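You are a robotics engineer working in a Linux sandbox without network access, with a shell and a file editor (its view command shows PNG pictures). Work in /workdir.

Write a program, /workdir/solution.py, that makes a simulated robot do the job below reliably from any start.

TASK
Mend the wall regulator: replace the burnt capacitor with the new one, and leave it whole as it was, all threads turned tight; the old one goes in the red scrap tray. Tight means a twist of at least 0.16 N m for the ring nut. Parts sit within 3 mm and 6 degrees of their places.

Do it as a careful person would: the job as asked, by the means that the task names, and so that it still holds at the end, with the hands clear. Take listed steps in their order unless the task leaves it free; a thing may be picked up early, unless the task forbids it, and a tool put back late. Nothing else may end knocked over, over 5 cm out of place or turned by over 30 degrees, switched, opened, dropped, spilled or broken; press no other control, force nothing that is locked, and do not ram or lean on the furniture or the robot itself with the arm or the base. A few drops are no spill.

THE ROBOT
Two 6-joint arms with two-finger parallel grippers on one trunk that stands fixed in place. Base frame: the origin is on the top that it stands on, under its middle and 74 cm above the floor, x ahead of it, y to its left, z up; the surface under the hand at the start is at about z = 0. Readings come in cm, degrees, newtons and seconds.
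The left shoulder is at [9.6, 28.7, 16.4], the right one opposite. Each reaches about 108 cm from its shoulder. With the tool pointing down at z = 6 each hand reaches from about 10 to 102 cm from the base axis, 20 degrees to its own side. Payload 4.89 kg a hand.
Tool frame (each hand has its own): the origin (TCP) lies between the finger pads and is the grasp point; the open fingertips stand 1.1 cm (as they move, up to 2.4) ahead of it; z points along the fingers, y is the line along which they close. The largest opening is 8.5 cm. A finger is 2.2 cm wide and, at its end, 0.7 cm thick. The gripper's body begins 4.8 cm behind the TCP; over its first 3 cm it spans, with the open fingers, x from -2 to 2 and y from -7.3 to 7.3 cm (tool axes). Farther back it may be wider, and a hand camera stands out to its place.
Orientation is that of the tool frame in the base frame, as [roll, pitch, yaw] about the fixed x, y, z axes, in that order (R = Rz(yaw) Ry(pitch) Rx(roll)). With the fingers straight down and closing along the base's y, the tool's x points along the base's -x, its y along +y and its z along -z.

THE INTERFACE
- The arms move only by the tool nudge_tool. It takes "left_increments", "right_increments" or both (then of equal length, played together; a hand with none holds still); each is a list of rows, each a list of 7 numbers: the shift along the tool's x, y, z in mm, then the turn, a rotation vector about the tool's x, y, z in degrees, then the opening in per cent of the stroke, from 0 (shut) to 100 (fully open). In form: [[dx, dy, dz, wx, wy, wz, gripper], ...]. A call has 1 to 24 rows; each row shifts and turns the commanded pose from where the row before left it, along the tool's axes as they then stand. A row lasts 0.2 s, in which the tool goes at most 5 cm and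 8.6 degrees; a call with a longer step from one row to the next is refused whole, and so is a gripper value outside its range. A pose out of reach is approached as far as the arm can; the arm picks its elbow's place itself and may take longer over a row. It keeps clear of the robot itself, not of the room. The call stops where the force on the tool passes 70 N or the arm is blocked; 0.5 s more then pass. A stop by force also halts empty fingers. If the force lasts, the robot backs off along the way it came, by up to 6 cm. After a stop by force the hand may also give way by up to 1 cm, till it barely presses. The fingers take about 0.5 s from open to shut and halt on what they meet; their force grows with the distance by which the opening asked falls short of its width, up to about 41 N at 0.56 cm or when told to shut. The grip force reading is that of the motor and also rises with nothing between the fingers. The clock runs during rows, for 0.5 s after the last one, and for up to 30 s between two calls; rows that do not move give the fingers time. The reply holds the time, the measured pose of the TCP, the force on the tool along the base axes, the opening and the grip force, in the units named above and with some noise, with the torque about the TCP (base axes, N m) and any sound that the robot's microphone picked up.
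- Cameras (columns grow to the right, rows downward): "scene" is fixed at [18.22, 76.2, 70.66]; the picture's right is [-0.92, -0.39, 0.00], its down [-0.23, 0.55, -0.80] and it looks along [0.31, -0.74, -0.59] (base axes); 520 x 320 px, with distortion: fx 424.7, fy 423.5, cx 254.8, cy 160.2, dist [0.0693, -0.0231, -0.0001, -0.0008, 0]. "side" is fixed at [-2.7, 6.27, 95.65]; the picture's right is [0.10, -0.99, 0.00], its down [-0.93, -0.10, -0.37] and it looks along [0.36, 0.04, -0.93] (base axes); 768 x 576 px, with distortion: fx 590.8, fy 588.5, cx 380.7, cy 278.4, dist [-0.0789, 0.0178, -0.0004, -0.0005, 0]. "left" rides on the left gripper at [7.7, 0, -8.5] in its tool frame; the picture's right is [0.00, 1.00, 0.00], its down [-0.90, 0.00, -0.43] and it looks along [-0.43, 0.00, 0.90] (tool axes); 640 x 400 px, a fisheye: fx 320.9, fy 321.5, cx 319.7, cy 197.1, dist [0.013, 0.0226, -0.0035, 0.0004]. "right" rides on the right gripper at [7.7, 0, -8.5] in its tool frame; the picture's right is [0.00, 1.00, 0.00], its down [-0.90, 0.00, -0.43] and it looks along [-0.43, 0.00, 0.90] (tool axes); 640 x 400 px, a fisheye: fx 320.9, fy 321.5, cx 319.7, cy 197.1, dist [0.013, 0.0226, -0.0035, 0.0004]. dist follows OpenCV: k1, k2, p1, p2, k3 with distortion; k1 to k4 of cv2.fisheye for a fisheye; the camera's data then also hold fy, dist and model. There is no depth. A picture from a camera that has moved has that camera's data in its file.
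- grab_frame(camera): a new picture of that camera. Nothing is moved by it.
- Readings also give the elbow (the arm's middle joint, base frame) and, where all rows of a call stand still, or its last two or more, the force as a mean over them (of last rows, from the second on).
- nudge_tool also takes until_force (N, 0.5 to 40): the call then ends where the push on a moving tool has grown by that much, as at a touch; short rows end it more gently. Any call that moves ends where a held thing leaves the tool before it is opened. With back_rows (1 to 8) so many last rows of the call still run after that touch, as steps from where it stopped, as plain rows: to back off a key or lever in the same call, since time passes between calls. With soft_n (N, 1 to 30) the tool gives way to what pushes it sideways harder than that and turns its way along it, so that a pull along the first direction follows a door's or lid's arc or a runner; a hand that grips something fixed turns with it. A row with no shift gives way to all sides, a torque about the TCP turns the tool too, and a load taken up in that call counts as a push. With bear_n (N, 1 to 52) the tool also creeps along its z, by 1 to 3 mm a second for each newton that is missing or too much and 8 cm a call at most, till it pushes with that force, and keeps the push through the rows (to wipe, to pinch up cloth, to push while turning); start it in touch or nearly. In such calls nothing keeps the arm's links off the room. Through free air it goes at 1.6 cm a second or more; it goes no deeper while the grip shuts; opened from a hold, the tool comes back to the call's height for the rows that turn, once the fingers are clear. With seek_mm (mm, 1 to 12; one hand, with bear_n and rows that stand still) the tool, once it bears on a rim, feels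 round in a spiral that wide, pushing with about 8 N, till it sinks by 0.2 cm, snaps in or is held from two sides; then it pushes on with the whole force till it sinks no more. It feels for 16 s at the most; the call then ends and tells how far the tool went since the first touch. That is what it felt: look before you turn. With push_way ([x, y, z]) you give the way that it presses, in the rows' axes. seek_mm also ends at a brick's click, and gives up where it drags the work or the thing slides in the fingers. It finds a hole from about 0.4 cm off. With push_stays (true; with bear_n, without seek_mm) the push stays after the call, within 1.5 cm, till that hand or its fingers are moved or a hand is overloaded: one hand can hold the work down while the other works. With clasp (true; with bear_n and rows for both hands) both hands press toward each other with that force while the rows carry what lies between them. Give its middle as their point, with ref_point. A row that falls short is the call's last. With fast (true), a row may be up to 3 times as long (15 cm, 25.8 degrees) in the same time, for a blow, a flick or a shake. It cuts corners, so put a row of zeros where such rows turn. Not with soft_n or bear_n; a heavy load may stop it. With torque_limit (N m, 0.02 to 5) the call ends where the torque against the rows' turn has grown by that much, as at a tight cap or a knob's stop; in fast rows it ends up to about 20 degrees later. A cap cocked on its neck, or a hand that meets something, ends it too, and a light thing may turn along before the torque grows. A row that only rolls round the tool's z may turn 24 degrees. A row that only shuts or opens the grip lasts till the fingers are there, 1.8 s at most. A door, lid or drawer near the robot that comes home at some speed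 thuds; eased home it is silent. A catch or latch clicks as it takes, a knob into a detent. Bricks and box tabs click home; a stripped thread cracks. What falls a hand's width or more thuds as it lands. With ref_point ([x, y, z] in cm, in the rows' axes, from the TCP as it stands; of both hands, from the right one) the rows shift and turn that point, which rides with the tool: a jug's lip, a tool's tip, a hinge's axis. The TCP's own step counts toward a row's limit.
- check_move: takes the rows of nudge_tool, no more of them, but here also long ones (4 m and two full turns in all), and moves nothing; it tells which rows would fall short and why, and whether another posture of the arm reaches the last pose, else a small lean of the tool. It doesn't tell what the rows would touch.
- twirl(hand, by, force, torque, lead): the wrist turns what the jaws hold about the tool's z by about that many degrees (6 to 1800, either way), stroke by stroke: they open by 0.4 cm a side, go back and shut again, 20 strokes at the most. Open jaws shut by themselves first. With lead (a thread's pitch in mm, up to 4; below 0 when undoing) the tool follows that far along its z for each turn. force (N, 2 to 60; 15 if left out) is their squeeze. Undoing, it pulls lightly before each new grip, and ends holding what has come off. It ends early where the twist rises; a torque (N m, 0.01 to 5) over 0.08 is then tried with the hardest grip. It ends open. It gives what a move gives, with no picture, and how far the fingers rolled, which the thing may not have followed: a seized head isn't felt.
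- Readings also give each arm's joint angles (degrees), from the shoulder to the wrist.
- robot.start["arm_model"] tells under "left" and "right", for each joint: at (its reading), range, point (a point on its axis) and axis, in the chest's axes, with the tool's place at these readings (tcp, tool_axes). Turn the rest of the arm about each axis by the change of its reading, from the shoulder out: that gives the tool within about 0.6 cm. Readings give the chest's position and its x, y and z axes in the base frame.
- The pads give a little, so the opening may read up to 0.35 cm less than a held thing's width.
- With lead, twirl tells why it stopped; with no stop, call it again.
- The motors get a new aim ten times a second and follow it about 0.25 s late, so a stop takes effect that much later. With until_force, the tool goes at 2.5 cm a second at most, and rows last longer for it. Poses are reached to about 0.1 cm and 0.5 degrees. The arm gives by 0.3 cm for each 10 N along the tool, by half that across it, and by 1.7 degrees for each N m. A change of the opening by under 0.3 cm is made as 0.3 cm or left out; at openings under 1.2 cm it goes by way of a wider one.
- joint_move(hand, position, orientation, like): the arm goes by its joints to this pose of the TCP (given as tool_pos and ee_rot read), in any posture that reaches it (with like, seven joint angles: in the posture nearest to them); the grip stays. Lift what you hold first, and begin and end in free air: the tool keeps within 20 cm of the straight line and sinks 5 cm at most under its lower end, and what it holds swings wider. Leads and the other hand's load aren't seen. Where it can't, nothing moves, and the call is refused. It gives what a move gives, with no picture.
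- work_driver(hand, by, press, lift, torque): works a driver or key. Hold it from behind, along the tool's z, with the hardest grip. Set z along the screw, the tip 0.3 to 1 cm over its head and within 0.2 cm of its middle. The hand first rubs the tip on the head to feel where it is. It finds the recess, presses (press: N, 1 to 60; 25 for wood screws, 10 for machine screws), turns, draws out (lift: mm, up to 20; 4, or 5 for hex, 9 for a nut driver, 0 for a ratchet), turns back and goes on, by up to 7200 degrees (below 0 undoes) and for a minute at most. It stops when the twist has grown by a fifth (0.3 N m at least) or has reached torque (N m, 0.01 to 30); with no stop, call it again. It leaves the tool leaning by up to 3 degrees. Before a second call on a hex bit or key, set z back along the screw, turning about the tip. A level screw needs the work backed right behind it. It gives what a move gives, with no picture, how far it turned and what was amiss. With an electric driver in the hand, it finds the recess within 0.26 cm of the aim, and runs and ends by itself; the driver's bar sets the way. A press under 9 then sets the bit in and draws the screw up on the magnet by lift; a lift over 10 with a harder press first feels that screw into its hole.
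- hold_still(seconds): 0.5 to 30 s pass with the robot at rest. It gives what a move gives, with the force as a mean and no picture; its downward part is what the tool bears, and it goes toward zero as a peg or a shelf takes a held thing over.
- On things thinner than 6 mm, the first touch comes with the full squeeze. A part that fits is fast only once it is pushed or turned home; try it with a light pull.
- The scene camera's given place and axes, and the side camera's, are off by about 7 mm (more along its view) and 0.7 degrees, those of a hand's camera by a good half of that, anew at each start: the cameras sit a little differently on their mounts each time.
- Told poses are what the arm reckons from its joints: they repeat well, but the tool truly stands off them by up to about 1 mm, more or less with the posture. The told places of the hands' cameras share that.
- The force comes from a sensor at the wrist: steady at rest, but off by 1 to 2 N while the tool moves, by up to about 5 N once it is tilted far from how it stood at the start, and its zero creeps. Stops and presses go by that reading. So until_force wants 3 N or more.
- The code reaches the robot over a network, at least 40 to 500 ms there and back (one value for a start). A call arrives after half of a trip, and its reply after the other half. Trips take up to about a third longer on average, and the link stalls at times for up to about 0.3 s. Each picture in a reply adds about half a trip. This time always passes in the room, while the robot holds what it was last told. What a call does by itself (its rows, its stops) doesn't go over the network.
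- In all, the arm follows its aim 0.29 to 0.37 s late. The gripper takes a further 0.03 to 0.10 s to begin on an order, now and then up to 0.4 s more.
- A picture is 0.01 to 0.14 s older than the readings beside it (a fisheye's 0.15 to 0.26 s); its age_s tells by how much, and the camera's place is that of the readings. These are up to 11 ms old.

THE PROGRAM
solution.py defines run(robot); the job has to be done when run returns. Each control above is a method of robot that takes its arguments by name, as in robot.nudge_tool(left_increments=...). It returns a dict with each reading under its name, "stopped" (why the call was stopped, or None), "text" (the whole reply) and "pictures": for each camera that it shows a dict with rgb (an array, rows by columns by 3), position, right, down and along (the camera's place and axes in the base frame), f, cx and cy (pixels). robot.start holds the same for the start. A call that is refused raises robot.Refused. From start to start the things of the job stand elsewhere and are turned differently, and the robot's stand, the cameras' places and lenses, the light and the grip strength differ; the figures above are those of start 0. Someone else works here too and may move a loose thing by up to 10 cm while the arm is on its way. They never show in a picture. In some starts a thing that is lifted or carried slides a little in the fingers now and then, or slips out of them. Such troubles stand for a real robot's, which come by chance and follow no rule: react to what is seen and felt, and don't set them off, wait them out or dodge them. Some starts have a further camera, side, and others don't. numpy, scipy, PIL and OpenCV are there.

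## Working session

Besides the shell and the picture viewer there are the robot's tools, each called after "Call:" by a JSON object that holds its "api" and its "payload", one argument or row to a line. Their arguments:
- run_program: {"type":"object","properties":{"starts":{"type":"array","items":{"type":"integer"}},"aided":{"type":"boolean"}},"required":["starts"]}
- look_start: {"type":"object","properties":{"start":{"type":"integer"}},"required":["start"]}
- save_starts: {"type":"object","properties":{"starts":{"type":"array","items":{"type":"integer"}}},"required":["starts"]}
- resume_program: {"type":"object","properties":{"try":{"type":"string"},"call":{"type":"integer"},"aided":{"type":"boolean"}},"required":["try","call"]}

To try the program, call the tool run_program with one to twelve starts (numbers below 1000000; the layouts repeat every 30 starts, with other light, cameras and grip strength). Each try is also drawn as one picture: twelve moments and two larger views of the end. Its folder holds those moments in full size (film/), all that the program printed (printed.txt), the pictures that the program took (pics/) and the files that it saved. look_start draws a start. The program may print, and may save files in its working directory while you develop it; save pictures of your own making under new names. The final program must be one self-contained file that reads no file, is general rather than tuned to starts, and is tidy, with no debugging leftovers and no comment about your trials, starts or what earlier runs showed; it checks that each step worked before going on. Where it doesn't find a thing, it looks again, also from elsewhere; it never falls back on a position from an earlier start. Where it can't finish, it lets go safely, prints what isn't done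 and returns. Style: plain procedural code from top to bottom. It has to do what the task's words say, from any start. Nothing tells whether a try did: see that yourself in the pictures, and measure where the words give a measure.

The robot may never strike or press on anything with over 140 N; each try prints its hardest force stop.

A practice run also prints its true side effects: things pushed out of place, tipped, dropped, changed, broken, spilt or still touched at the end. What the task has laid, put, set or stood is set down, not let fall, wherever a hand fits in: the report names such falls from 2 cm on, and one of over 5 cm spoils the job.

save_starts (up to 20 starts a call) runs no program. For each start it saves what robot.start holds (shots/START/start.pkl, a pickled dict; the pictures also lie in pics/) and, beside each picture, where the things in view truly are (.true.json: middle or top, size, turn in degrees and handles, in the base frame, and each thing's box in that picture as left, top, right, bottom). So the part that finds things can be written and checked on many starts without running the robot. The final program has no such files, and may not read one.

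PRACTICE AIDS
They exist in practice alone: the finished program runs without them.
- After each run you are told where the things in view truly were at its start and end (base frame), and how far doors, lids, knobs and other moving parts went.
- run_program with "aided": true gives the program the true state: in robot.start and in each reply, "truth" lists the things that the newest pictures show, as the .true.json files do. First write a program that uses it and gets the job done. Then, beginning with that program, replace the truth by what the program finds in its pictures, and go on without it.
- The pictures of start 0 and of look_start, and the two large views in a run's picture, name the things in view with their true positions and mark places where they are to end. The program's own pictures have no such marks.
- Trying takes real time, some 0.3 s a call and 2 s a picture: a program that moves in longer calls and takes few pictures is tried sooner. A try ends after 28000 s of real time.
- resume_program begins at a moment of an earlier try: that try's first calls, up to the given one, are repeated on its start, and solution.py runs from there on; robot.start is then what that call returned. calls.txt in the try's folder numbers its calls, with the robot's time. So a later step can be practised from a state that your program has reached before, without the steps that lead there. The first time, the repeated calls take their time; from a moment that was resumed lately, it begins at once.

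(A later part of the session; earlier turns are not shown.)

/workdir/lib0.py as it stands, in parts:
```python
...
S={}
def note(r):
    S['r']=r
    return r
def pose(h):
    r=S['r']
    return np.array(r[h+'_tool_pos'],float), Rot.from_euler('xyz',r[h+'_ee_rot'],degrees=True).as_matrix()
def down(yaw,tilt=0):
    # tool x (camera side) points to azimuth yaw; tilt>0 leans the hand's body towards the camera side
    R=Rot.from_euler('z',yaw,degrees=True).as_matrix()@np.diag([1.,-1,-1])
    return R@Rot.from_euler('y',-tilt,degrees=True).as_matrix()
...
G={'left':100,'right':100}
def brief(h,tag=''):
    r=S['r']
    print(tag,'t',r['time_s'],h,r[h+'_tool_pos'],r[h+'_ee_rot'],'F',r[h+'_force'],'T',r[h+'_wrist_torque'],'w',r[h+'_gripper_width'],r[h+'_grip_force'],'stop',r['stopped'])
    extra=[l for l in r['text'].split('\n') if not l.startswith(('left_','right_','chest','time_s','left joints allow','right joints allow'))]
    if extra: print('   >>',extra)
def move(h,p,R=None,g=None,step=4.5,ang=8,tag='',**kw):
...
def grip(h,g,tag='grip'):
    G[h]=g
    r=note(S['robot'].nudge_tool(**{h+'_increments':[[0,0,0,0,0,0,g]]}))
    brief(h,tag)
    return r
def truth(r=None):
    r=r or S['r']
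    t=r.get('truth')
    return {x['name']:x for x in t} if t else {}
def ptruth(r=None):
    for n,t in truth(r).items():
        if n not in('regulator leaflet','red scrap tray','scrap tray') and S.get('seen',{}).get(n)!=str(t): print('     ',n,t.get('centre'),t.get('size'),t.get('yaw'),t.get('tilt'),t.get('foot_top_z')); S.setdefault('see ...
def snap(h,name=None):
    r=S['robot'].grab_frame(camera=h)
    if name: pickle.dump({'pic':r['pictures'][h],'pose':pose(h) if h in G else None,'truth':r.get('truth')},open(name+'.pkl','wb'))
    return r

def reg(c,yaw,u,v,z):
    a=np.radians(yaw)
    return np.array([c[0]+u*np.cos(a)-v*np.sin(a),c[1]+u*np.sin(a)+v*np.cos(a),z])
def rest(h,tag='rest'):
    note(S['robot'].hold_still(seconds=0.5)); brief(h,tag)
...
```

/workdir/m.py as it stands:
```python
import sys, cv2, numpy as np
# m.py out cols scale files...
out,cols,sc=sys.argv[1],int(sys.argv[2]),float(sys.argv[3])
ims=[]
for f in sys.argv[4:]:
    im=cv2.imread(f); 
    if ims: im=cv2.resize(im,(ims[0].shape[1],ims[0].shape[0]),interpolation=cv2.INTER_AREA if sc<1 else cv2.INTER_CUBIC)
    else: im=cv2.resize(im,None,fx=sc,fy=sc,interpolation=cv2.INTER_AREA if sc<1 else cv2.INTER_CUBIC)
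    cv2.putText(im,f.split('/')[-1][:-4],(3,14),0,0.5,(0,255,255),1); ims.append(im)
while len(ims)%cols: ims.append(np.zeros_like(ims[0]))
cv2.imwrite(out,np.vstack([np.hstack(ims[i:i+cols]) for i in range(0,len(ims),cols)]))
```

```bash
cd /workdir; cut -c1-330 runs/011_start29/printed.txt | grep -v '>> ..stops so far' | head -14; sed -n '50,54p;86,96p' runs/011_start29/calls.txt | tr '\n' ';';  sed -n '50,54p;86,90p' runs/010_start29/calls.txt | tr '\n' ';'; cd runs/011_start29/pics; ls *.png | tr '\n' ' '; python3 /workdir/m.py /workdir/v/a.png 3 0.7 $(ls *.png | head -6)
```

```text
 t 334.3 left [25.96, 10.55, 14.03] [179.8, 20.1, 96.8] F [-1.0, -1.5, -1.5] T [0.14, -0.14, 0.07] w 3.92 0.2 stop None
 t 336.4 right [27.73, -4.26, 12.05] [-180.0, 37.8, -82.8] F [-3.2, 0.9, 1.3] T [-0.21, -0.38, -0.25] w 6.84 0.1 stop None
 t 338.0 right [27.33, -0.91, 6.92] [179.8, 37.9, -82.9] F [-3.2, 0.6, 1.0] T [-0.16, -0.37, -0.26] w 6.84 0.1 stop None
 t 339.6 right [27.32, -0.65, 3.01] [-179.8, 38.3, -83.0] F [-3.0, 1.1, 0.9] T [-0.2, -0.34, -0.24] w 6.84 0.0 stop None
 t 341.5 right [27.34, -0.81, 2.29] [-179.8, 38.1, -83.1] F [-3.4, 1.3, 1.4] T [-0.23, -0.4, -0.29] w 6.84 0.1 stop stopped in row 5 (right hand): the force on the tool changed by as much as was asked; the commanded pose now lies on the row's line, as far along as the tool got
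 t 342.9 right [27.34, -0.83, 2.6] [179.9, 37.8, -83.3] F [-3.2, 1.4, 0.9] T [-0.25, -0.36, -0.27] w 6.84 0.1 stop None
grip t 345.2 right [27.37, -0.83, 2.6] [-180.0, 37.8, -83.0] F [-3.2, 1.1, 1.5] T [-0.25, -0.38, -0.27] w 5.89 46.4 stop None
rest t 346.6 right [27.37, -0.83, 2.6] [-180.0, 37.8, -83.0] F [-3.3, 1.2, 1.7] T [-0.24, -0.39, -0.29] w 5.89 46.0 stop None
      regulator base [27.6, -2.9, 2.8] [11.1, 5.9, 5.6] -84.0 0 [0.0, 5.6]
      new capacitor [33.3, 12.3, 1.1] [1.6, 3.0, 2.2] 40.0 0 [0.0, 2.2]
      regulator cover [27.6, -2.9, 2.0] [11.1, 5.9, 3.1] -83.0 0 [0.4, 3.5]
      ring nut [30.0, -14.0, 0.5] [2.6, 2.6, 0.9] -88.0 0 [0.0, 0.9]
      speed knob [36.0, -9.2, 0.8] [3.0, 3.0, 1.6] -83.0 0 [0.0, 1.6]
 t 349.2 left [26.78, 3.29, 8.6] [179.9, 19.7, 96.8] F [-0.7, -0.7, -0.8] T [0.03, -0.1, 0.04] w 3.92 0.0 stop None
50 209.9 s nudge_tool;51 273.3 s twirl;52 273.7 s grab_frame;53 274.4 s grab_frame;54 278.3 s nudge_tool;86 325.6 s nudge_tool;87 326.1 s grab_frame;88 329.8 s nudge_tool;89 331.9 s nudge_tool;90 332.3 s grab_frame;91 334.3 s nudge_tool;92 336.4 s nudge_tool;93 338.0 s nudge_tool;94 339.6 s nudge_tool;95 341.5 s nudge_tool;96 342.9 s nudge_tool;50 209.9 s nudge_tool;51 273.3 s twirl;52 273.7 s grab_frame;53 274.4 s grab_frame;54 278.3 s nudge_tool;86 327.1 s nudge_tool;87 327.6 s grab_frame;88 331.3 s nudge_tool;89 333.5 s nudge_tool;90 333.9 s grab_frame;111_left.png 121_right.png 124_left.png 127_left.png 129_right.png 152_left.png 153_right.png 155_left.png 
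```

View /workdir/v/a.png

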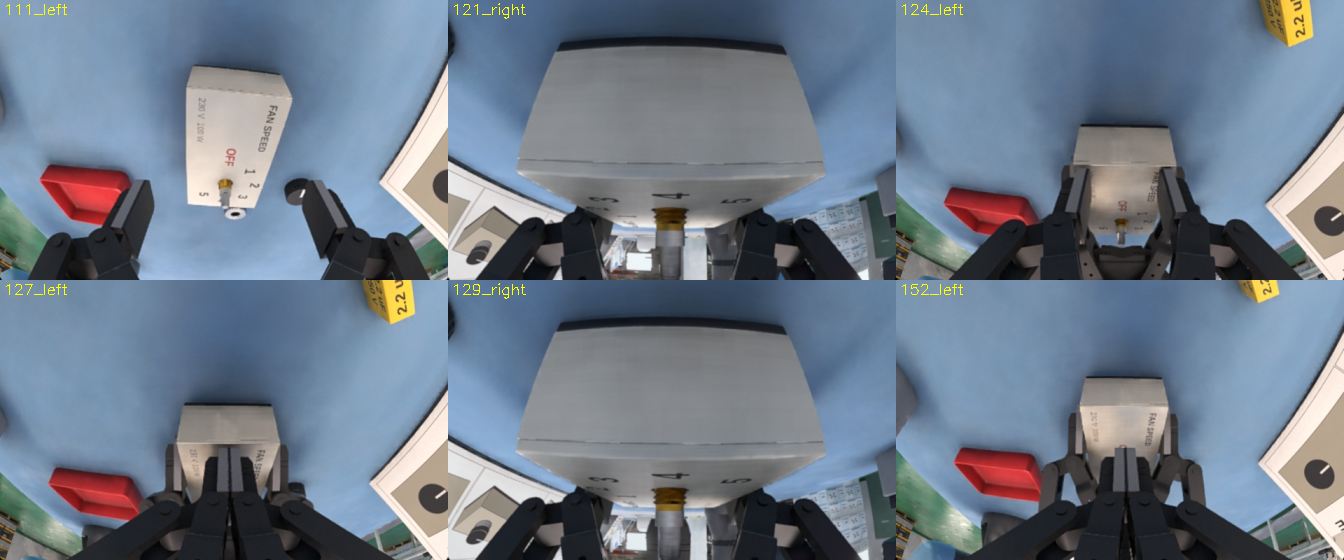

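```bash
cd /workdir; paste runs/010_start29/calls.txt runs/011_start29/calls.txt | sed -n '54,82p'; cut -c1-230 runs/011_start29/printed.txt | sed -n '14,19p'; cut -c1-200 runs/010_start29/printed.txt | sed -n '14,32p' | grep -v '>>'
```

```text
54 278.3 s nudge_tool	54 278.3 s nudge_tool
55 278.7 s grab_frame	55 278.7 s grab_frame
56 279.4 s grab_frame	56 279.4 s grab_frame
57 281.3 s nudge_tool	57 281.3 s nudge_tool
58 282.9 s nudge_tool	58 282.9 s nudge_tool
59 284.8 s nudge_tool	59 284.8 s nudge_tool
60 286.5 s nudge_tool	60 286.5 s nudge_tool
61 288.1 s nudge_tool	61 288.1 s nudge_tool
62 288.6 s grab_frame	62 288.6 s grab_frame
63 290.3 s nudge_tool	63 290.3 s nudge_tool
64 292.2 s nudge_tool	64 292.2 s nudge_tool
65 294.2 s nudge_tool	65 294.2 s nudge_tool
66 294.6 s grab_frame	66 294.6 s grab_frame
67 296.7 s nudge_tool	67 296.7 s nudge_tool
68 299.0 s nudge_tool	68 299.2 s nudge_tool
69 300.3 s nudge_tool	69 300.5 s nudge_tool
70 301.6 s nudge_tool	70 301.8 s nudge_tool
71 302.9 s nudge_tool	71 303.1 s nudge_tool
72 304.2 s nudge_tool	72 304.4 s nudge_tool
73 304.7 s grab_frame	73 304.9 s grab_frame
74 307.2 s nudge_tool	74 306.0 s nudge_tool
75 307.7 s grab_frame	75 306.4 s grab_frame
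76 308.3 s grab_frame	76 307.1 s grab_frame
77 310.8 s nudge_tool	77 309.6 s nudge_tool
78 312.5 s nudge_tool	78 311.2 s nudge_tool
79 314.6 s nudge_tool	79 312.6 s nudge_tool
80 316.1 s nudge_tool	80 314.5 s nudge_tool
81 317.6 s nudge_tool	81 316.1 s nudge_tool
82 319.1 s nudge_tool	82 317.6 s nudge_tool
   >> ['stops so far: 1, the hardest at 410 N']
rest t 346.6 right [27.37, -0.83, 2.6] [-180.0, 37.8, -83.0] F [-3.3, 1.2, 1.7] T [-0.24, -0.39, -0.29] w 5.89 46.0 stop None
   >> ['stops so far: 1, the hardest at 410 N']
      regulator base [27.6, -2.9, 2.8] [11.1, 5.9, 5.6] -84.0 0 [0.0, 5.6]
      new capacitor [33.3, 12.3, 1.1] [1.6, 3.0, 2.2] 40.0 0 [0.0, 2.2]
      regulator cover [27.6, -2.9, 2.0] [11.1, 5.9, 3.1] -83.0 0 [0.4, 3.5]
grip t 286.5 right [30.0, -13.94, 2.63] [-179.9, 0.1, -83.0] F [-0.1, 0.2, 0.8] T [-0.04, -0.02, 0.01] w 4.23 0.0 stop None
 t 288.1 right [30.0, -14.08, 8.03] [179.7, 0.0, -83.0] F [0.4, -0.1, 0.3] T [-0.01, 0.05, -0.02] w 4.23 0.1 stop None
      ring nut [30.0, -14.0, 0.5] [2.6, 2.6, 0.9] -92.0 0 [0.0, 0.9]
grip t 290.3 left [26.95, 2.43, 2.65] [180.0, 38.2, 96.9] F [-2.3, -2.3, -1.8] T [0.09, -0.25, 0.23] w 8.53 0.0 stop None
 t 292.2 left [25.93, 10.68, 13.94] [180.0, 20.2, 97.0] F [-0.7, -1.4, -1.2] T [0.14, -0.1, 0.04] w 8.53 0.1 stop None
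 t 294.2 right [27.46, -1.21, 11.93] [-180.0, -0.4, -83.0] F [0.2, -0.4, 0.6] T [0.08, 0.0, -0.01] w 8.53 0.1 stop None
 t 296.7 right [27.38, -1.2, 4.13] [-179.7, 0.2, -83.0] F [-0.2, 0.0, 0.5] T [-0.01, -0.03, 0.01] w 8.53 0.0 stop None
grip t 299.0 right [27.39, -1.18, 4.08] [-179.7, 0.2, -83.0] F [-0.1, -0.2, 0.7] T [0.01, -0.01, 0.01] w 5.89 46.3 stop None
 t 300.3 right [27.4, -1.29, 4.45] [179.7, 0.1, -83.0] F [0.4, 0.5, -0.5] T [-0.02, 0.08, -0.01] w 5.89 46.1 stop None
 t 301.6 right [27.39, -1.22, 5.03] [179.9, 0.1, -83.0] F [0.3, -0.1, -0.7] T [-0.01, 0.04, -0.02] w 5.89 46.5 stop None
 t 302.9 right [27.39, -1.24, 5.5] [-179.7, -0.2, -83.0] F [0.4, 0.2, -0.7] T [-0.04, 0.07, -0.02] w 5.89 46.5 stop None
 t 304.2 right [27.39, -1.23, 5.98] [179.9, 0.1, -83.0] F [0.4, 0.2, -0.5] T [-0.03, 0.05, -0.01] w 5.89 47.0 stop None
      regulator base [27.4, -1.3, 2.8] [11.1, 5.9, 5.6] -83.0 0 [0.0, 5.6]
      regulator cover [27.4, -1.3, 3.9] [11.1, 5.9, 3.1] -83.0 0 [2.3, 5.4]
 t 307.2 right [27.39, -1.28, 11.0] [179.9, 0.1, -83.0] F [0.2, 0.0, -0.3] T [0.0, 0.03, -0.01] w 5.89 46.8 stop None
      regulator cover [27.4, -1.3, 8.9] [11.1, 5.9, 3.1] -83.0 0 [7.3, 10.5]
      burnt capacitor [27.1, 0.9, 1.9] [1.6, 3.0, 2.2] -83.0 0 [0.8, 3.0]
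 t 310.8 right [25.98, -23.95, 11.05] [-179.9, -0.1, -83.0] F [0.5, 0.3, -0.3] T [-0.04, 0.08, -0.01] w 5.89 47.2 stop None
```

```bash
cd /workdir; python3 - <<'E'
s=open('lib0.py').read()
s=s.replace("'stop',r['stopped'])","'stop',(r['stopped'] or '')[:60])")
s=s.replace("'left joints allow','right joints allow'))]","'left joints allow','right joints allow','stopped in row','stops so far'))]")
open('lib0.py','w').write(s)
E
cat > exp.py <<'E'
def run(robot):
    t0=time.time()
    S['robot']=robot; note(robot.start)
    c=[27.4,-1.3]; y=-83
    G['left']=100
    move('right',reg(c,y,0,0,6.5),down(y),g=100)
    move('right',reg(c,y,0,0,4),down(y),step=2,until_force=6)
    grip('right',0)
    for p in (reg(c,y,0,0,10.3),[26,-24,10.3],[26,-24,5]):
        r=move('right',p,down(y),step=2)
        if r['stopped']: ptruth(snap('right')); return
    move('right',[26,-24,3],down(y),step=0.3,until_force=4)
    grip('right',100)
    move('right',[26,-24,12],down(y))
    move('left',reg(c,y,-12,0,14),down(y+180,20),g=46)
    R=down(y,38)
    move('right',reg(c,y,3,0,12),R,g=80)
    move('right',reg(c,y,-0.5,0,7),R)
    move('right',reg(c,y,-0.5,0,3),R,step=2,until_force=6)
    move('right',reg(c,y,-0.5,0,1.5),R,step=0.3,until_force=4)
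    p,_=pose('right')
    move('right',p+[0,0,0.25],R)
    grip('right',0); rest('right')
    ptruth(snap('right'))
    R=down(y+180,20)
    tip=reg(c,y,-2.2,0,2.0)
    move('left',tip-R[:,2]*7,R,step=3)
    move('left',tip-R[:,2]*2.37,R,step=1,until_force=6)
    snap('left')
    grip('left',0); rest('left')
    snap('left');snap('right')
    p,R=pose('left')
    for i in range(12):
        r=note(robot.nudge_tool(left_increments=[[*(R.T@[0,0,2]),0,0,0,0]])); brief('left'); brief('right','   ')
        if 'heard' in r['text']: break
    else: return
    move('left',p+[0,0,2],R,step=2)
    ptruth(snap('left'));snap('right')
    for du,dv,dy in [(0,0,0),(.06,0,0),(.12,0,0),(.2,0,0),(-.06,0,0),(-.12,0,0),(-.2,0,0),(0,.06,0),(0,.12,0),(0,.2,0),(0,-.06,0),(0,-.12,0),(0,-.2,0),(0,0,3),(0,0,6)]:
        q=p+reg([0,0],y,du,dv,0); Rq=Rot.from_euler('z',dy,degrees=True).as_matrix()@R
        print('offset',du,dv,dy)
        move('left',q+[0,0,1.1],Rq,step=0.5)
        r=move('left',q+[0,0,-.2],Rq,step=0.1,until_force=5)
        print('    height',pose('left')[0]-q)
        if 'heard' in r['text'] or r['left_gripper_width']<2: break
        p1,R1=pose('left'); move('left',p1+[0,0,0.7],R1,step=0.5)
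    print(time.time()-t0)
E
cat lib0.py exp.py > solution.py
```

```text
(no output)
```

Call:
{"api": "resume_program", "payload": {
  "try": "runs/010_start29",
  "call": 66,
  "aided": true
}}

```text
start 29: the program ran to its end; ended at 355 s after 37 calls; force stops 0; side effects: wr base is still touched; wr burnt is still touched; picture: runs/012_start29/film.png
truly, at the start (base frame, cm): regulator base middle [27.4, -1.1, 2.8], turned -83.0 degrees; new capacitor middle [33.3, 12.3, 1.1], turned 40.0 degrees; regulator cover middle [27.4, -1.1, 1.9], turned -83.0 degrees; ring nut middle [27.7, -3.3, 3.9], turned -83.0 degrees; speed knob middle [27.7, -3.3, 5.4], turned -83.0 degrees; red scrap tray top [13.1, -13.9, 0.4], turned 5.0 degrees; regulator leaflet middle [53.8, 14.2, 13.3], turned -84.0 degrees
truly, at the end (base frame, cm): regulator base middle [27.4, -1.2, 2.8], turned -83.0 degrees; new capacitor middle [33.3, 12.3, 1.1], turned 40.0 degrees; regulator cover middle [25.9, -24.0, 1.6], turned -83.0 degrees; ring nut middle [30.0, -14.0, 0.5], turned -88.0 degrees; speed knob middle [36.0, -9.2, 0.8], turned -83.0 degrees; burnt capacitor middle [27.2, 1.0, 4.3], turned -83.0 degrees; red scrap tray top [13.1, -13.9, 0.4], turned 5.0 degrees; scrap tray middle [13.1, -13.9, 1.3], turned 5.0 degrees; regulator leaflet middle [53.8, 14.2, 13.3], turned -84.0 degrees
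12, 0.06] w 2.99 46.9 stop 
    t 341.6 right [27.33, -0.8, 2.3] [-179.5, 37.8, -83.0] F [-2.9, 1.0, 1.3] T [-0.26, -0.34, -0.25] w 5.89 46.8 stop 
 t 343.0 left [27.07, 1.68, 4.9] [180.0, 20.1, 97.0] F [-1.0, -1.5, -1.5] T [0.11, -0.13, 0.06] w 2.99 47.1 stop 
    t 343.0 right [27.33, -0.8, 2.3] [-179.5, 37.8, -83.1] F [-2.7, 0.3, 2.2] T [-0.38, -0.31, -0.23] w 5.89 47.1 stop 
 t 344.3 left [27.07, 1.68, 5.08] [180.0, 20.1, 97.0] F [-1.2, -1.1, -1.5] T [0.07, -0.17, 0.06] w 2.99 47.1 stop 
    t 344.3 right [27.33, -0.8, 2.3] [-179.5, 37.8, -83.0] F [-3.1, -0.6, 3.7] T [-0.35, -0.22, -0.21] w 5.89 46.9 stop 
 t 345.6 left [27.09, 1.7, 5.27] [180.0, 20.1, 97.0] F [-0.9, -1.2, -1.7] T [0.07, -0.14, 0.04] w 2.99 46.6 stop 
    t 345.6 right [27.33, -0.8, 2.3] [-179.6, 37.8, -83.1] F [-2.6, 1.2, 1.1] T [-0.21, -0.32, -0.23] w 5.89 46.4 stop 
 t 346.9 left [27.09, 1.68, 5.47] [180.0, 20.1, 97.0] F [-0.7, -1.3, -1.8] T [0.09, -0.11, 0.04] w 2.99 46.6 stop 
    t 346.9 right [27.33, -0.8, 2.3] [-179.5, 37.8, -83.0] F [-3.1, 0.5, 2.3] T [-0.38, -0.33, -0.25] w 5.89 46.5 stop 
 t 348.3 left [27.07, 1.68, 5.66] [180.0, 20.1, 97.0] F [-0.8, -1.3, -1.6] T [0.09, -0.11, 0.02] w 2.99 46.8 stop 
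    t 348.3 right [27.33, -0.81, 2.3] [-179.5, 37.8, -83.0] F [-2.9, 1.2, 0.7] T [-0.19, -0.33, -0.23] w 5.89 46.5 stop 
 t 349.6 left [27.06, 1.7, 5.86] [180.0, 20.1, 97.0] F [-1.1, -1.5, -1.6] T [0.12, -0.14, 0.03] w 2.99 46.8 stop 
    t 349.6 right [27.33, -0.81, 2.3] [-179.6, 37.8, -83.1] F [-2.8, 0.9, 0.9] T [-0.16, -0.32, -0.24] w 5.89 46.4 stop 
 t 351.0 left [27.07, 1.68, 6.06] [180.0, 20.1, 97.0] F [-1.1, -1.1, -1.6] T [0.08, -0.16, 0.05] w 2.99 46.8 stop 
    t 351.0 right [27.33, -0.8, 2.3] [-179.5, 37.8, -83.0] F [-2.8, 1.1, 1.0] T [-0.18, -0.33, -0.24] w 5.89 45.8 stop 
 t 352.4 left [27.08, 1.67, 6.3] [180.0, 20.1, 97.0] F [-1.2, -1.3, -1.4] T [0.12, -0.15, 0.04] w 2.99 46.6 stop 
    t 352.4 right [27.33, -0.81, 2.3] [-179.5, 37.8, -83.0] F [-2.9, 1.0, 0.9] T [-0.19, -0.32, -0.24] w 5.89 46.4 stop 
 t 353.6 left [27.08, 1.67, 6.49] [180.0, 20.1, 97.0] F [-1.1, -1.2, -1.7] T [0.09, -0.13, 0.06] w 2.99 47.1 stop 
    t 353.6 right [27.32, -0.8, 2.29] [-179.5, 37.8, -83.0] F [-2.8, 0.0, 2.3] T [-0.37, -0.26, -0.22] w 5.89 46.5 stop 
 t 355.0 left [27.08, 1.67, 6.71] [180.0, 20.1, 97.0] F [-0.8, -1.3, -1.3] T [0.11, -0.11, 0.03] w 2.99 47.0 stop 
    t 355.0 right [27.32, -0.81, 2.3] [-179.6, 37.8, -83.0] F [-2.8, 1.0, 1.3] T [-0.23, -0.31, -0.25] w 5.89 46.8 stop
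```

```bash
cd /workdir; cut -c1-200 runs/012_start29/printed.txt | sed -n '13,34p'; cat runs/012_start29/calls.txt | sed -n '82,94p' | tr '\n' ';';cd runs/012_start29/pics; ls *.png | tr '\n' ' '; python3 /workdir/m.py /workdir/v/a.png 2 1 $(ls *.png | tail -4)
```

```text
 t 321.2 right [27.32, -0.83, 2.99] [179.7, 38.0, -83.0] F [-3.3, 1.3, 1.3] T [-0.28, -0.38, -0.26] w 6.84 0.1 stop 
 t 323.3 right [27.37, -0.81, 2.0] [179.8, 38.0, -82.9] F [-2.6, 1.4, 2.6] T [-0.31, -0.42, -0.27] w 6.84 0.4 stop stopped in row 5 (right hand): the force on the tool changed
 t 324.7 right [27.32, -0.79, 2.27] [-179.6, 37.7, -83.1] F [-3.1, 1.4, 1.7] T [-0.32, -0.35, -0.26] w 6.84 0.1 stop 
grip t 326.9 right [27.33, -0.8, 2.3] [-179.6, 37.8, -83.1] F [-2.7, 1.3, 1.3] T [-0.18, -0.36, -0.25] w 5.89 46.4 stop 
rest t 328.4 right [27.33, -0.81, 2.3] [-179.6, 37.8, -83.1] F [-2.9, 0.8, 1.2] T [-0.22, -0.33, -0.24] w 5.89 46.8 stop 
      regulator base [27.4, -1.2, 2.8] [11.1, 5.9, 5.6] -83.0 0 [0.0, 5.6]
      new capacitor [33.3, 12.3, 1.1] [1.6, 3.0, 2.2] 40.0 0 [0.0, 2.2]
      regulator cover [25.9, -24.0, 1.6] [11.1, 5.9, 3.1] -83.0 0 [0.0, 3.1]
      ring nut [30.0, -14.0, 0.5] [2.6, 2.6, 0.9] -88.0 0 [0.0, 0.9]
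      speed knob [36.0, -9.2, 0.8] [3.0, 3.0, 1.6] -83.0 0 [0.0, 1.6]
      burnt capacitor [27.1, 1.0, 1.9] [1.6, 3.0, 2.2] -83.0 0 [0.8, 3.0]
 t 331.0 left [26.79, 3.26, 8.52] [-180.0, 20.0, 97.0] F [-1.2, -1.1, -0.9] T [0.09, -0.16, 0.09] w 3.92 0.0 stop 
 t 334.0 left [27.09, 1.66, 4.29] [180.0, 20.1, 97.0] F [-1.4, -0.9, -0.6] T [0.09, -0.16, 0.09] w 3.92 0.1 stop 
grip t 336.1 left [27.08, 1.67, 4.3] [180.0, 20.1, 97.0] F [-1.2, -0.9, -0.5] T [0.1, -0.13, 0.06] w 2.99 46.9 stop 
rest t 337.6 left [27.08, 1.67, 4.3] [180.0, 20.1, 96.9] F [-1.3, -0.9, 0.1] T [0.12, -0.13, 0.07] w 2.99 47.4 stop 
 t 340.1 left [27.08, 1.7, 4.49] [180.0, 20.1, 97.0] F [-1.2, -1.1, -0.9] T [0.1, -0.13, 0.08] w 2.99 46.6 stop 
    t 340.1 right [27.33, -0.8, 2.3] [-179.5, 37.8, -83.0] F [-2.7, -0.3, 3.5] T [-0.36, -0.24, -0.21] w 5.89 46.8 stop 
 t 341.6 left [27.08, 1.67, 4.71] [180.0, 20.1, 97.0] F [-1.0, -1.3, -1.3] T [0.09, -0.12, 0.06] w 2.99 46.9 stop 
    t 341.6 right [27.33, -0.8, 2.3] [-179.5, 37.8, -83.0] F [-2.9, 1.0, 1.3] T [-0.26, -0.34, -0.25] w 5.89 46.8 stop 
 t 343.0 left [27.07, 1.68, 4.9] [180.0, 20.1, 97.0] F [-1.0, -1.5, -1.5] T [0.11, -0.13, 0.06] w 2.99 47.1 stop 
    t 343.0 right [27.33, -0.8, 2.3] [-179.5, 37.8, -83.1] F [-2.7, 0.3, 2.2] T [-0.38, -0.31, -0.23] w 5.89 47.1 stop 
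 t 344.3 left [27.07, 1.68, 5.08] [180.0, 20.1, 97.0] F [-1.2, -1.1, -1.5] T [0.07, -0.17, 0.06] w 2.99 47.1 stop 
82 326.9 s nudge_tool;83 328.4 s hold_still;84 328.9 s grab_frame;85 331.0 s nudge_tool;86 334.0 s nudge_tool;87 334.4 s grab_frame;88 336.1 s nudge_tool;89 337.6 s hold_still;90 338.0 s grab_frame;91 338.6 s grab_frame;92 340.1 s nudge_tool;93 341.6 s nudge_tool;94 343.0 s nudge_tool;085_right.png 105_right.png 108_left.png 111_left.png 112_right.png 
```

View /workdir/v/a.png

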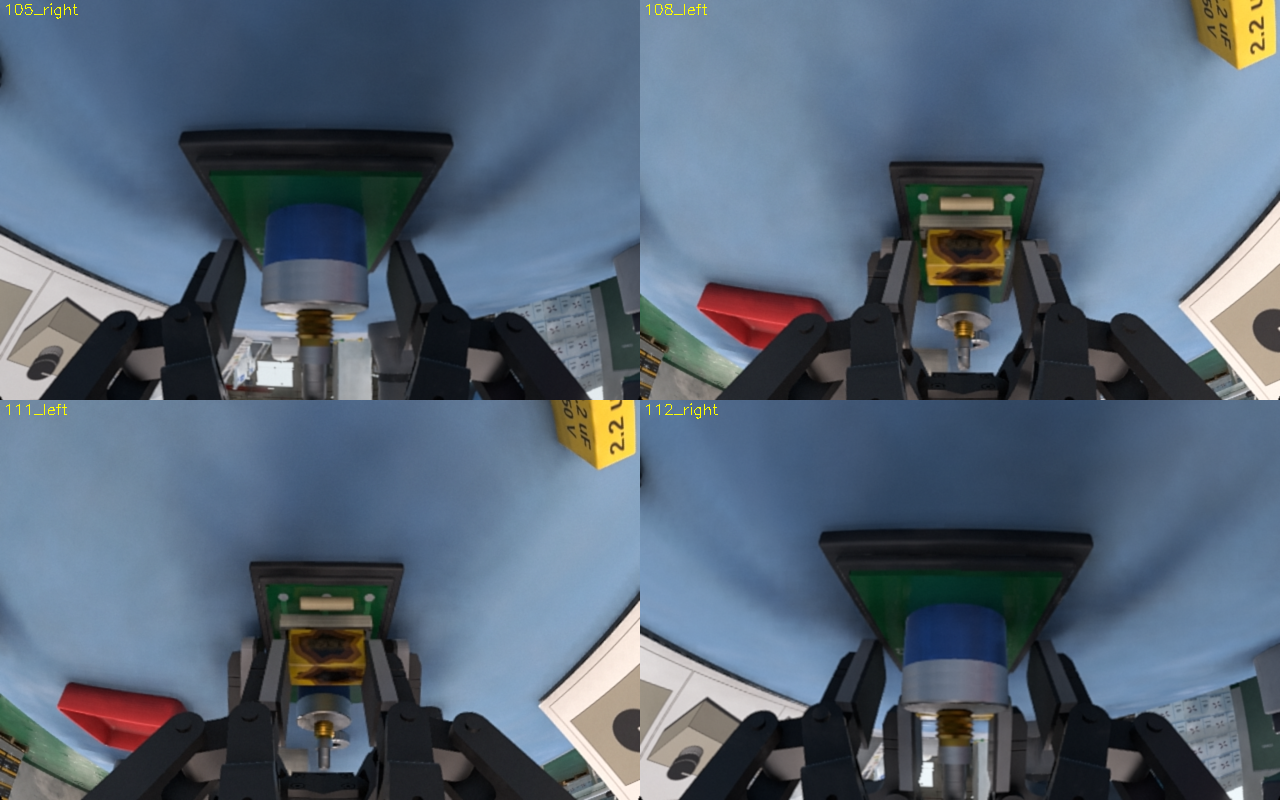

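```bash
cd /workdir; cat > exp.py <<'E'
def run(robot):
    t0=time.time()
    S['robot']=robot; note(robot.start)
    c=[27.4,-1.3]; y=-83
    note(robot.hold_still(seconds=0.5))
    G['left']=0; G['right']=0
    p,R=pose('left')
    move('left',p+[0,0,2],R,step=2)
    ptruth(snap('left'))
    for du,dv,dy in [(0,0,0),(.06,0,0),(.12,0,0),(.2,0,0),(-.06,0,0),(-.12,0,0),(-.2,0,0),(0,.06,0),(0,.12,0),(0,.2,0),(0,-.06,0),(0,-.12,0),(0,-.2,0),(0,0,3),(0,0,6),(0,0,0)]:
        q=p+reg([0,0],y,du,dv,0); Rq=Rot.from_euler('z',dy,degrees=True).as_matrix()@R
        move('left',q+[0,0,1.0],Rq,step=0.5)
        r=move('left',q+[0,0,-.3],Rq,step=0.1,until_force=4)
        print('OFFSET',du,dv,dy,'    height',np.round(pose('left')[0]-q,2))
        if 'heard' in r['text'] or r['left_gripper_width']<2: break
        p1,R1=pose('left'); move('left',p1+[0,0,0.7],R1,step=0.5)
    move('left',p+[0,0,-1],R,step=0.1,until_force=25)
    ptruth(snap('left'))
    move('left',p+[0,0,1.5],R,step=0.2,until_force=25)
    move('left',p+[0,0,4],R,step=1)
    move('left',p+[0,6,4],R,step=1)
    ptruth(snap('left'))
    print(time.time()-t0)
E
cat lib0.py exp.py > solution.py
```

```text
(no output)
```

Call:
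{"api": "resume_program", "payload": {
  "try": "runs/012_start29",
  "call": 91,
  "aided": true
}}

```text
start 29: the program ran to its end; ended at 447 s after 57 calls; force stops 0; side effects: wr base is still touched; wr burnt is still touched; picture: runs/013_start29/film.png
truly, at the start (base frame, cm): regulator base middle [27.4, -1.1, 2.8], turned -83.0 degrees; new capacitor middle [33.3, 12.3, 1.1], turned 40.0 degrees; regulator cover middle [27.4, -1.1, 1.9], turned -83.0 degrees; ring nut middle [27.7, -3.3, 3.9], turned -83.0 degrees; speed knob middle [27.7, -3.3, 5.4], turned -83.0 degrees; red scrap tray top [13.1, -13.9, 0.4], turned 5.0 degrees; regulator leaflet middle [53.8, 14.2, 13.3], turned -84.0 degrees
truly, at the end (base frame, cm): regulator base middle [27.4, -1.4, 2.8], turned -83.0 degrees; new capacitor middle [33.3, 12.3, 1.1], turned 40.0 degrees; regulator cover middle [26.0, -24.0, 1.6], turned -83.0 degrees; ring nut middle [30.0, -14.0, 0.5], turned -88.0 degrees; speed knob middle [36.0, -9.2, 0.8], turned -83.0 degrees; burnt capacitor middle [27.1, 6.9, 5.9], turned -83.0 degrees; red scrap tray top [13.1, -13.9, 0.4], turned 5.0 degrees; scrap tray middle [13.1, -13.9, 1.3], turned 5.0 degrees; regulator leaflet middle [53.8, 14.2, 13.3], turned -84.0 degrees
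8] T [0.12, -0.12, 0.05] w 2.99 46.9 stop 
 t 415.9 left [26.86, 1.68, 4.84] [-179.9, 19.9, 97.0] F [-0.3, -1.5, -0.5] T [0.11, -0.14, 0.07] w 2.99 46.8 stop stopped in row 8 (left hand): the force on the tool changed 
OFFSET 0 -0.2 0     height [ 0.04 -0.04  0.55]
 t 417.5 left [26.85, 1.69, 5.56] [-179.9, 19.9, 97.0] F [-1.1, -1.1, -1.5] T [0.09, -0.15, 0.05] w 2.99 46.8 stop 
 t 418.9 left [26.98, 1.74, 5.26] [-179.9, 19.9, 99.7] F [-1.1, -1.5, -0.7] T [0.19, -0.14, 0.07] w 2.99 46.4 stop 
 t 421.2 left [26.99, 1.74, 4.88] [-179.9, 19.9, 100.2] F [-0.8, -1.6, 0.0] T [0.16, -0.11, 0.06] w 2.99 47.3 stop stopped in row 7 (left hand): the force on the tool changed 
OFFSET 0 0 3     height [-0.03  0.    0.59]
 t 422.7 left [27.04, 1.7, 5.58] [-179.9, 19.9, 100.2] F [-1.1, -0.9, -1.5] T [0.05, -0.16, 0.06] w 2.99 46.3 stop 
 t 424.1 left [27.0, 1.7, 5.31] [-179.9, 19.9, 102.7] F [-1.0, -0.7, -1.0] T [0.06, -0.14, 0.07] w 2.99 46.5 stop 
 t 426.5 left [27.02, 1.68, 4.89] [-179.9, 19.9, 102.7] F [-1.2, -0.8, 0.5] T [0.13, -0.15, 0.08] w 2.99 47.7 stop stopped in row 7 (left hand): the force on the tool changed 
OFFSET 0 0 6     height [ 0.   -0.06  0.6 ]
 t 428.0 left [27.02, 1.71, 5.53] [-179.9, 19.9, 102.7] F [-1.0, -1.1, -1.3] T [0.09, -0.13, 0.05] w 2.99 46.7 stop 
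 t 429.5 left [26.99, 1.76, 5.33] [-179.9, 19.9, 97.5] F [-0.9, -1.0, -1.3] T [0.05, -0.11, 0.04] w 2.99 47.1 stop 
 t 432.2 left [26.97, 1.7, 4.81] [-179.9, 19.9, 97.1] F [-1.2, -2.4, -0.3] T [0.08, -0.15, 0.09] w 2.99 46.8 stop stopped in row 9 (left hand): the force on the tool changed 
OFFSET 0 0 0     height [-0.05 -0.04  0.52]
 t 433.7 left [27.01, 1.71, 5.5] [-179.9, 19.9, 97.0] F [-1.1, -0.9, -1.5] T [0.04, -0.14, 0.05] w 2.99 46.8 stop 
 t 438.9 left [27.05, 1.63, 4.26] [-179.9, 20.5, 97.0] F [-0.8, -1.5, -0.9] T [0.15, -0.09, 0.06] w 2.99 47.0 stop stopped in row 21 (left hand): the force on the tool changed
      regulator base [27.4, -1.4, 2.8] [11.1, 5.9, 5.6] -83.0 0 [0.0, 5.6]
      burnt capacitor [27.1, 0.9, 1.9] [1.6, 3.0, 2.2] -83.0 0 [0.8, 3.0]
 t 442.3 left [27.02, 1.79, 5.68] [-179.9, 19.5, 96.9] F [-0.9, -1.1, -1.3] T [0.08, -0.11, 0.04] w 2.99 47.2 stop 
 t 444.1 left [27.02, 1.78, 8.36] [-179.9, 19.5, 96.9] F [-0.7, -1.0, -1.2] T [0.1, -0.09, 0.03] w 2.99 47.3 stop 
 t 446.4 left [27.04, 7.64, 8.25] [-179.6, 20.1, 97.5] F [-0.9, -1.3, -1.3] T [0.12, -0.15, 0.05] w 2.99 46.5 stop 
      burnt capacitor [27.1, 6.9, 5.9] [1.6, 3.0, 2.2] -83.0 0 [4.8, 7.0]
111.9653537273407
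```

```bash
cd /workdir; grep OFFSET runs/013_start29/printed.txt; head -6 runs/013_start29/printed.txt | cut -c1-150; cd runs/013_start29/pics; python3 - <<'E'
import cv2,glob,numpy as np
fs=sorted(glob.glob('*.png'))[-3:]
ims=[cv2.resize(cv2.imread(f)[110:370,210:430],None,fx=2.5,fy=2.5,interpolation=cv2.INTER_CUBIC) for f in fs]
cv2.imwrite('/workdir/v/a.png',np.hstack(ims))
E
```

```text
OFFSET 0 0 0     height [-0.04 -0.05  0.  ]
OFFSET 0.06 0 0     height [-0.01  0.02  0.  ]
OFFSET 0.12 0 0     height [ 0.02 -0.07  0.61]
OFFSET 0.2 0 0     height [-0.07  0.07  0.  ]
OFFSET -0.06 0 0     height [-0.02  0.05  0.6 ]
OFFSET -0.12 0 0     height [ 0.01 -0.02  0.59]
OFFSET -0.2 0 0     height [ 0.03 -0.03  0.61]
OFFSET 0 0.06 0     height [-0.03  0.03  0.53]
OFFSET 0 0.12 0     height [ 0.03 -0.01  0.6 ]
OFFSET 0 0.2 0     height [0.02 0.05 0.61]
OFFSET 0 -0.06 0     height [-0.05 -0.09 -0.01]
OFFSET 0 -0.12 0     height [-0.04  0.08  0.61]
OFFSET 0 -0.2 0     height [ 0.04 -0.04  0.55]
OFFSET 0 0 3     height [-0.03  0.    0.59]
OFFSET 0 0 6     height [ 0.   -0.06  0.6 ]
OFFSET 0 0 0     height [-0.05 -0.04  0.52]
 t 341.9 left [27.11, 1.71, 6.23] [-180.0, 19.9, 97.0] F [-1.0, -1.1, -1.8] T [0.05, -0.13, 0.03] w 2.99 31.3 stop 
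      regulator base [27.3, -1.2, 2.8] [11.1, 5.9, 5.6] -83.0 0 [0.0, 5.6]
      new capacitor [33.3, 12.3, 1.1] [1.6, 3.0, 2.2] 40.0 0 [0.0, 2.2]
      regulator cover [26.0, -24.0, 1.6] [11.1, 5.9, 3.1] -83.0 0 [0.0, 3.1]
      ring nut [30.0, -14.0, 0.5] [2.6, 2.6, 0.9] -88.0 0 [0.0, 0.9]
      speed knob [36.0, -9.2, 0.8] [3.0, 3.0, 1.6] -83.0 0 [0.0, 1.6]
```

View /workdir/v/a.png

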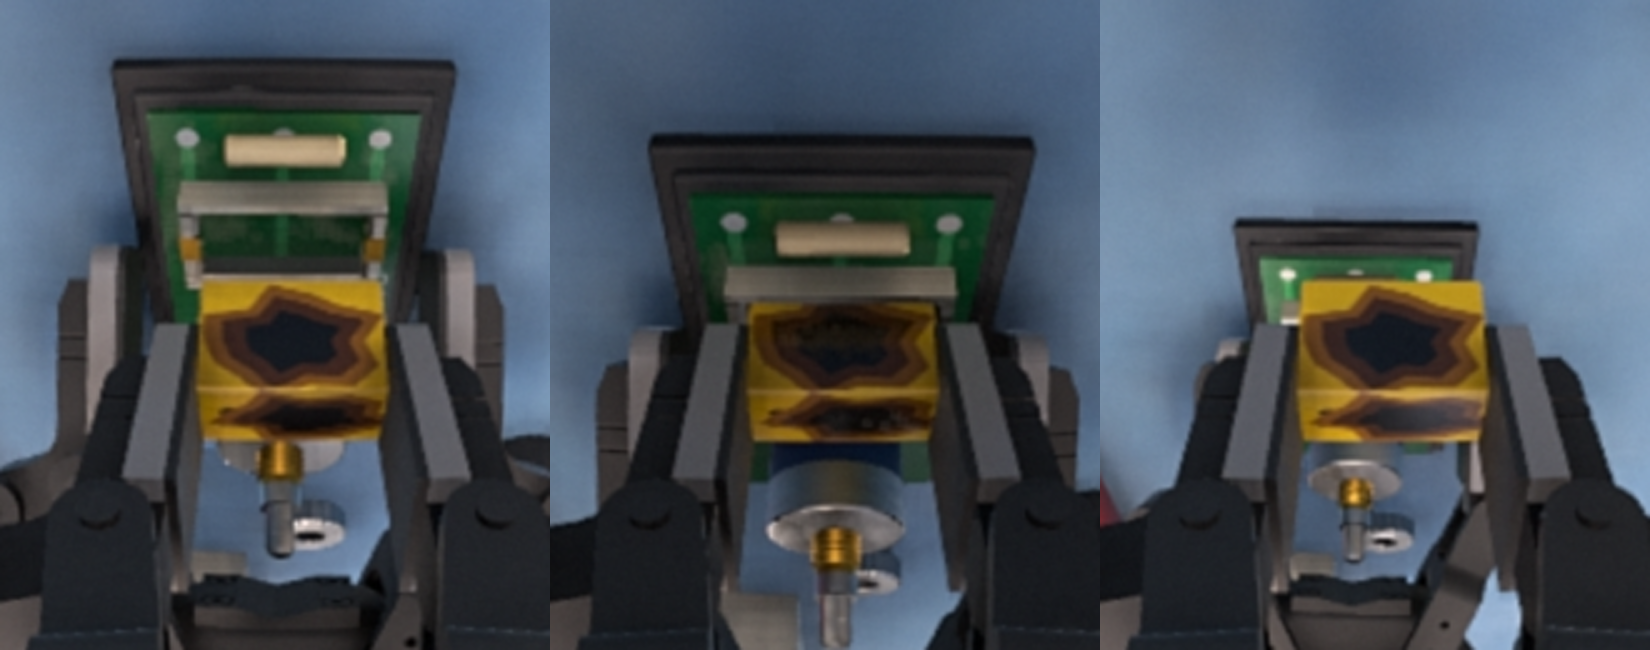

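```bash
cd /workdir; tail -1 runs/013_start29/calls.txt; cat > exp.py <<'E'
def T(n,cam):
    t=truth(snap(cam))[n]; print('   truth',n,t['centre'],t['yaw'],t['tilt']); return np.array(t['centre']),t['yaw']
def run(robot):
    t0=time.time()
    S['robot']=robot; note(robot.start)
    G['left']=0; G['right']=0
    y=-83
    grip('right',85)
    p,R=pose('right'); move('right',p+[0,-5,10],R); move('right',[30,-25,20],down(y))
    p,R=pose('left'); move('left',[22,10,8],R); move('left',[22,10,4.2],R); move('left',[22,10,2.5],R,step=.3,until_force=4); grip('left',50)
    move('left',[22,10,10],down(130))
    # small steps
    p0,R=pose('left'); cmd=np.zeros(3)
    for d in [(0,0,-1),(0,0,-.1),(0,0,-.1),(.03,0,0),(.03,0,0),(.03,0,0),(.03,0,0),(-.03,0,0),(-.03,0,0),(-.03,0,0),(-.03,0,0),(0,.05,0),(0,.05,0),(0,-.05,0),(0,-.05,0),(0,0,-.3),(0,0,-.3),(0,0,.3),(0,0,.3),(0,0,0)]:
        note(robot.nudge_tool(left_increments=[[*(R.T@d*10),0,0,0,50]])); cmd+=d
        print('STEP',d,np.round(pose('left')[0]-p0-cmd,2),S['r']['left_ee_rot'])
    move('left',[33.3,12.3,8],down(40+180))
    q,a=T('new capacitor','left')
    move('left',[q[0],q[1],5.5],down(a+180))
    move('left',[q[0],q[1],3.5],down(a+180),step=1,until_force=5)
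    grip('left',0); snap('left')
    move('left',[q[0],q[1],7],down(a+180))
    move('left',reg([27.4,-1.3],y,-5,0,7),down(y+180))
    c,y=T('regulator base','left')
    move('left',reg(c,y,-2.05,0.15,6),down(y+180))
    move('left',reg(c,y,-2.05,0.15,3.5),down(y+180),step=.2,until_force=4)
    r=note(robot.nudge_tool(left_increments=[[0,0,0,0,0,0,0]]*3,bear_n=8,seek_mm=4)); brief('left','SEEK')
    ptruth(snap('left'))
    grip('left',48)
    move('left',pose('left')[0]+[0,0,5]); ptruth(snap('left'))
    move('left',[28,20,22],down(y+180))
    # cover
    move('right',[26,-24,9],down(y),g=100)
    q,a=T('regulator cover','right')
    move('right',[q[0],q[1],6],down(a)); move('right',[q[0],q[1],3.6],down(a),step=1,until_force=5); grip('right',0); snap('right')
    move('right',[q[0],q[1],10],down(a),step=2)
    move('right',reg(c,y,0,0,10),down(y),step=2)
    c,y=T('regulator base','right')
    for du,dv in [(.3,0),(0,.2),(.1,0),(0,-.1),(0,0)]:
        move('right',reg(c,y,du,dv,7.2),down(y),step=1)
        r=move('right',reg(c,y,du,dv,3.5),down(y),step=.3,until_force=4)
        print('COVER',du,dv,np.round(pose('right')[0]-reg(c,y,du,dv,4),2))
        if r['right_gripper_width']<5: return
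        if pose('right')[0][2]<4.15: break
    ptruth(snap('right'))
    print(time.time()-t0)
E
cat lib0.py exp.py > solution.py
```

```text
148 446.9 s grab_frame
```

Call:
{"api": "resume_program", "payload": {
  "try": "runs/013_start29",
  "call": 148,
  "aided": true
}}

```text
start 29: the program ran to its end; ended at 549 s after 61 calls; force stops 0; side effects: wr cover is still touched; picture: runs/014_start29/film.png
truly, at the start (base frame, cm): regulator base middle [27.4, -1.1, 2.8], turned -83.0 degrees; new capacitor middle [33.3, 12.3, 1.1], turned 40.0 degrees; regulator cover middle [27.4, -1.1, 1.9], turned -83.0 degrees; ring nut middle [27.7, -3.3, 3.9], turned -83.0 degrees; speed knob middle [27.7, -3.3, 5.4], turned -83.0 degrees; red scrap tray top [13.1, -13.9, 0.4], turned 5.0 degrees; regulator leaflet middle [53.8, 14.2, 13.3], turned -84.0 degrees
truly, at the end (base frame, cm): regulator base middle [27.5, -1.5, 2.8], turned -83.0 degrees; new capacitor middle [27.2, 0.7, 1.9], turned -83.0 degrees; regulator cover middle [27.6, -1.4, 2.0], turned -83.0 degrees; ring nut middle [30.0, -14.0, 0.5], turned -88.0 degrees; speed knob middle [36.0, -9.2, 0.8], turned -83.0 degrees; burnt capacitor middle [22.1, 9.3, 1.1], turned -83.0 degrees; red scrap tray top [13.1, -13.9, 0.4], turned 5.0 degrees; scrap tray middle [13.1, -13.9, 1.3], turned 5.0 degrees; regulator leaflet middle [53.8, 14.2, 13.3], turned -84.0 degrees
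 -83.0 0 [0.0, 3.1]
      ring nut [30.0, -14.0, 0.5] [2.6, 2.6, 0.9] -88.0 0 [0.0, 0.9]
      speed knob [36.0, -9.2, 0.8] [3.0, 3.0, 1.6] -83.0 0 [0.0, 1.6]
      burnt capacitor [22.1, 9.3, 1.1] [1.6, 3.0, 2.2] -83.0 0 [0.0, 2.2]
grip t 514.9 left [27.2, 0.77, 4.29] [-179.8, -0.1, 96.9] F [0.2, 0.0, 0.9] T [0.02, 0.02, 0.0] w 4.09 0.1 stop 
 t 516.4 left [27.18, 0.79, 9.33] [-179.8, -0.1, 96.9] F [0.6, -0.1, -0.1] T [0.03, 0.06, -0.02] w 4.09 0.0 stop 
 t 519.4 left [27.94, 19.96, 21.99] [-179.8, 0.1, 96.9] F [0.5, -0.2, 0.1] T [0.04, 0.04, -0.03] w 4.09 0.1 stop 
 t 521.1 right [25.98, -24.02, 9.0] [-179.9, 0.0, -83.2] F [0.4, 0.2, 0.2] T [-0.02, 0.07, 0.01] w 8.53 0.0 stop 
   truth regulator cover [26.0, -24.0, 1.6] -83.0 0
 t 523.1 right [25.97, -23.96, 5.99] [-179.9, 0.0, -82.7] F [0.3, 0.0, 0.3] T [0.0, 0.05, 0.01] w 8.53 0.2 stop 
 t 525.2 right [26.05, -24.02, 3.57] [180.0, 0.0, -83.2] F [0.4, -0.2, 0.8] T [0.03, 0.06, 0.01] w 8.53 0.0 stop 
grip t 527.4 right [26.04, -24.02, 3.59] [180.0, 0.0, -83.2] F [0.7, 0.0, 0.2] T [0.0, 0.09, 0.0] w 5.89 46.1 stop 
 t 529.9 right [26.01, -24.03, 10.01] [180.0, 0.0, -83.2] F [0.5, -0.1, -0.5] T [0.02, 0.08, -0.03] w 5.89 47.1 stop 
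 t 533.5 right [27.17, -1.28, 9.98] [180.0, 0.0, -82.7] F [0.7, 0.1, -0.3] T [-0.01, 0.09, 0.01] w 5.89 46.7 stop 
   truth regulator base [27.5, -1.4, 2.8] -83.0 0
 t 535.8 right [27.59, -1.71, 7.23] [180.0, 0.0, -82.7] F [0.4, 0.4, 0.1] T [-0.06, 0.07, 0.03] w 5.89 46.2 stop 
 t 538.4 right [27.56, -1.72, 5.35] [180.0, -0.1, -83.2] F [0.0, 0.2, 1.2] T [-0.01, 0.0, 0.01] w 5.89 46.8 stop stopped in row 9 (right hand): the force on the tool changed
COVER 0.3 0 [ 0.02 -0.02  1.35]
 t 539.9 right [27.71, -1.38, 7.21] [180.0, -0.1, -83.2] F [0.3, -0.3, -0.4] T [0.06, 0.05, -0.03] w 5.89 46.7 stop 
 t 542.6 right [27.69, -1.41, 5.35] [180.0, -0.1, -82.7] F [0.3, 0.4, 1.3] T [-0.03, 0.03, 0.0] w 5.89 47.1 stop stopped in row 9 (right hand): the force on the tool changed
COVER 0 0.2 [-0.01 -0.03  1.35]
 t 544.1 right [27.56, -1.44, 7.17] [179.7, 0.3, -83.1] F [0.3, -0.5, -0.6] T [0.08, 0.03, -0.01] w 5.89 46.0 stop 
 t 547.8 right [27.58, -1.45, 3.98] [179.9, 0.1, -83.0] F [0.1, 0.0, 1.0] T [-0.06, -0.02, 0.0] w 5.89 46.9 stop stopped in row 13 (right hand): the force on the tool change
COVER 0.1 0 [ 0.07  0.05 -0.02]
      regulator base [27.5, -1.5, 2.8] [11.1, 5.9, 5.6] -83.0 0 [0.0, 5.6]
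      regulator cover [27.6, -1.4, 2.0] [11.1, 5.9, 3.1] -83.0 0 [0.4, 3.5]
74.51056933403015
```

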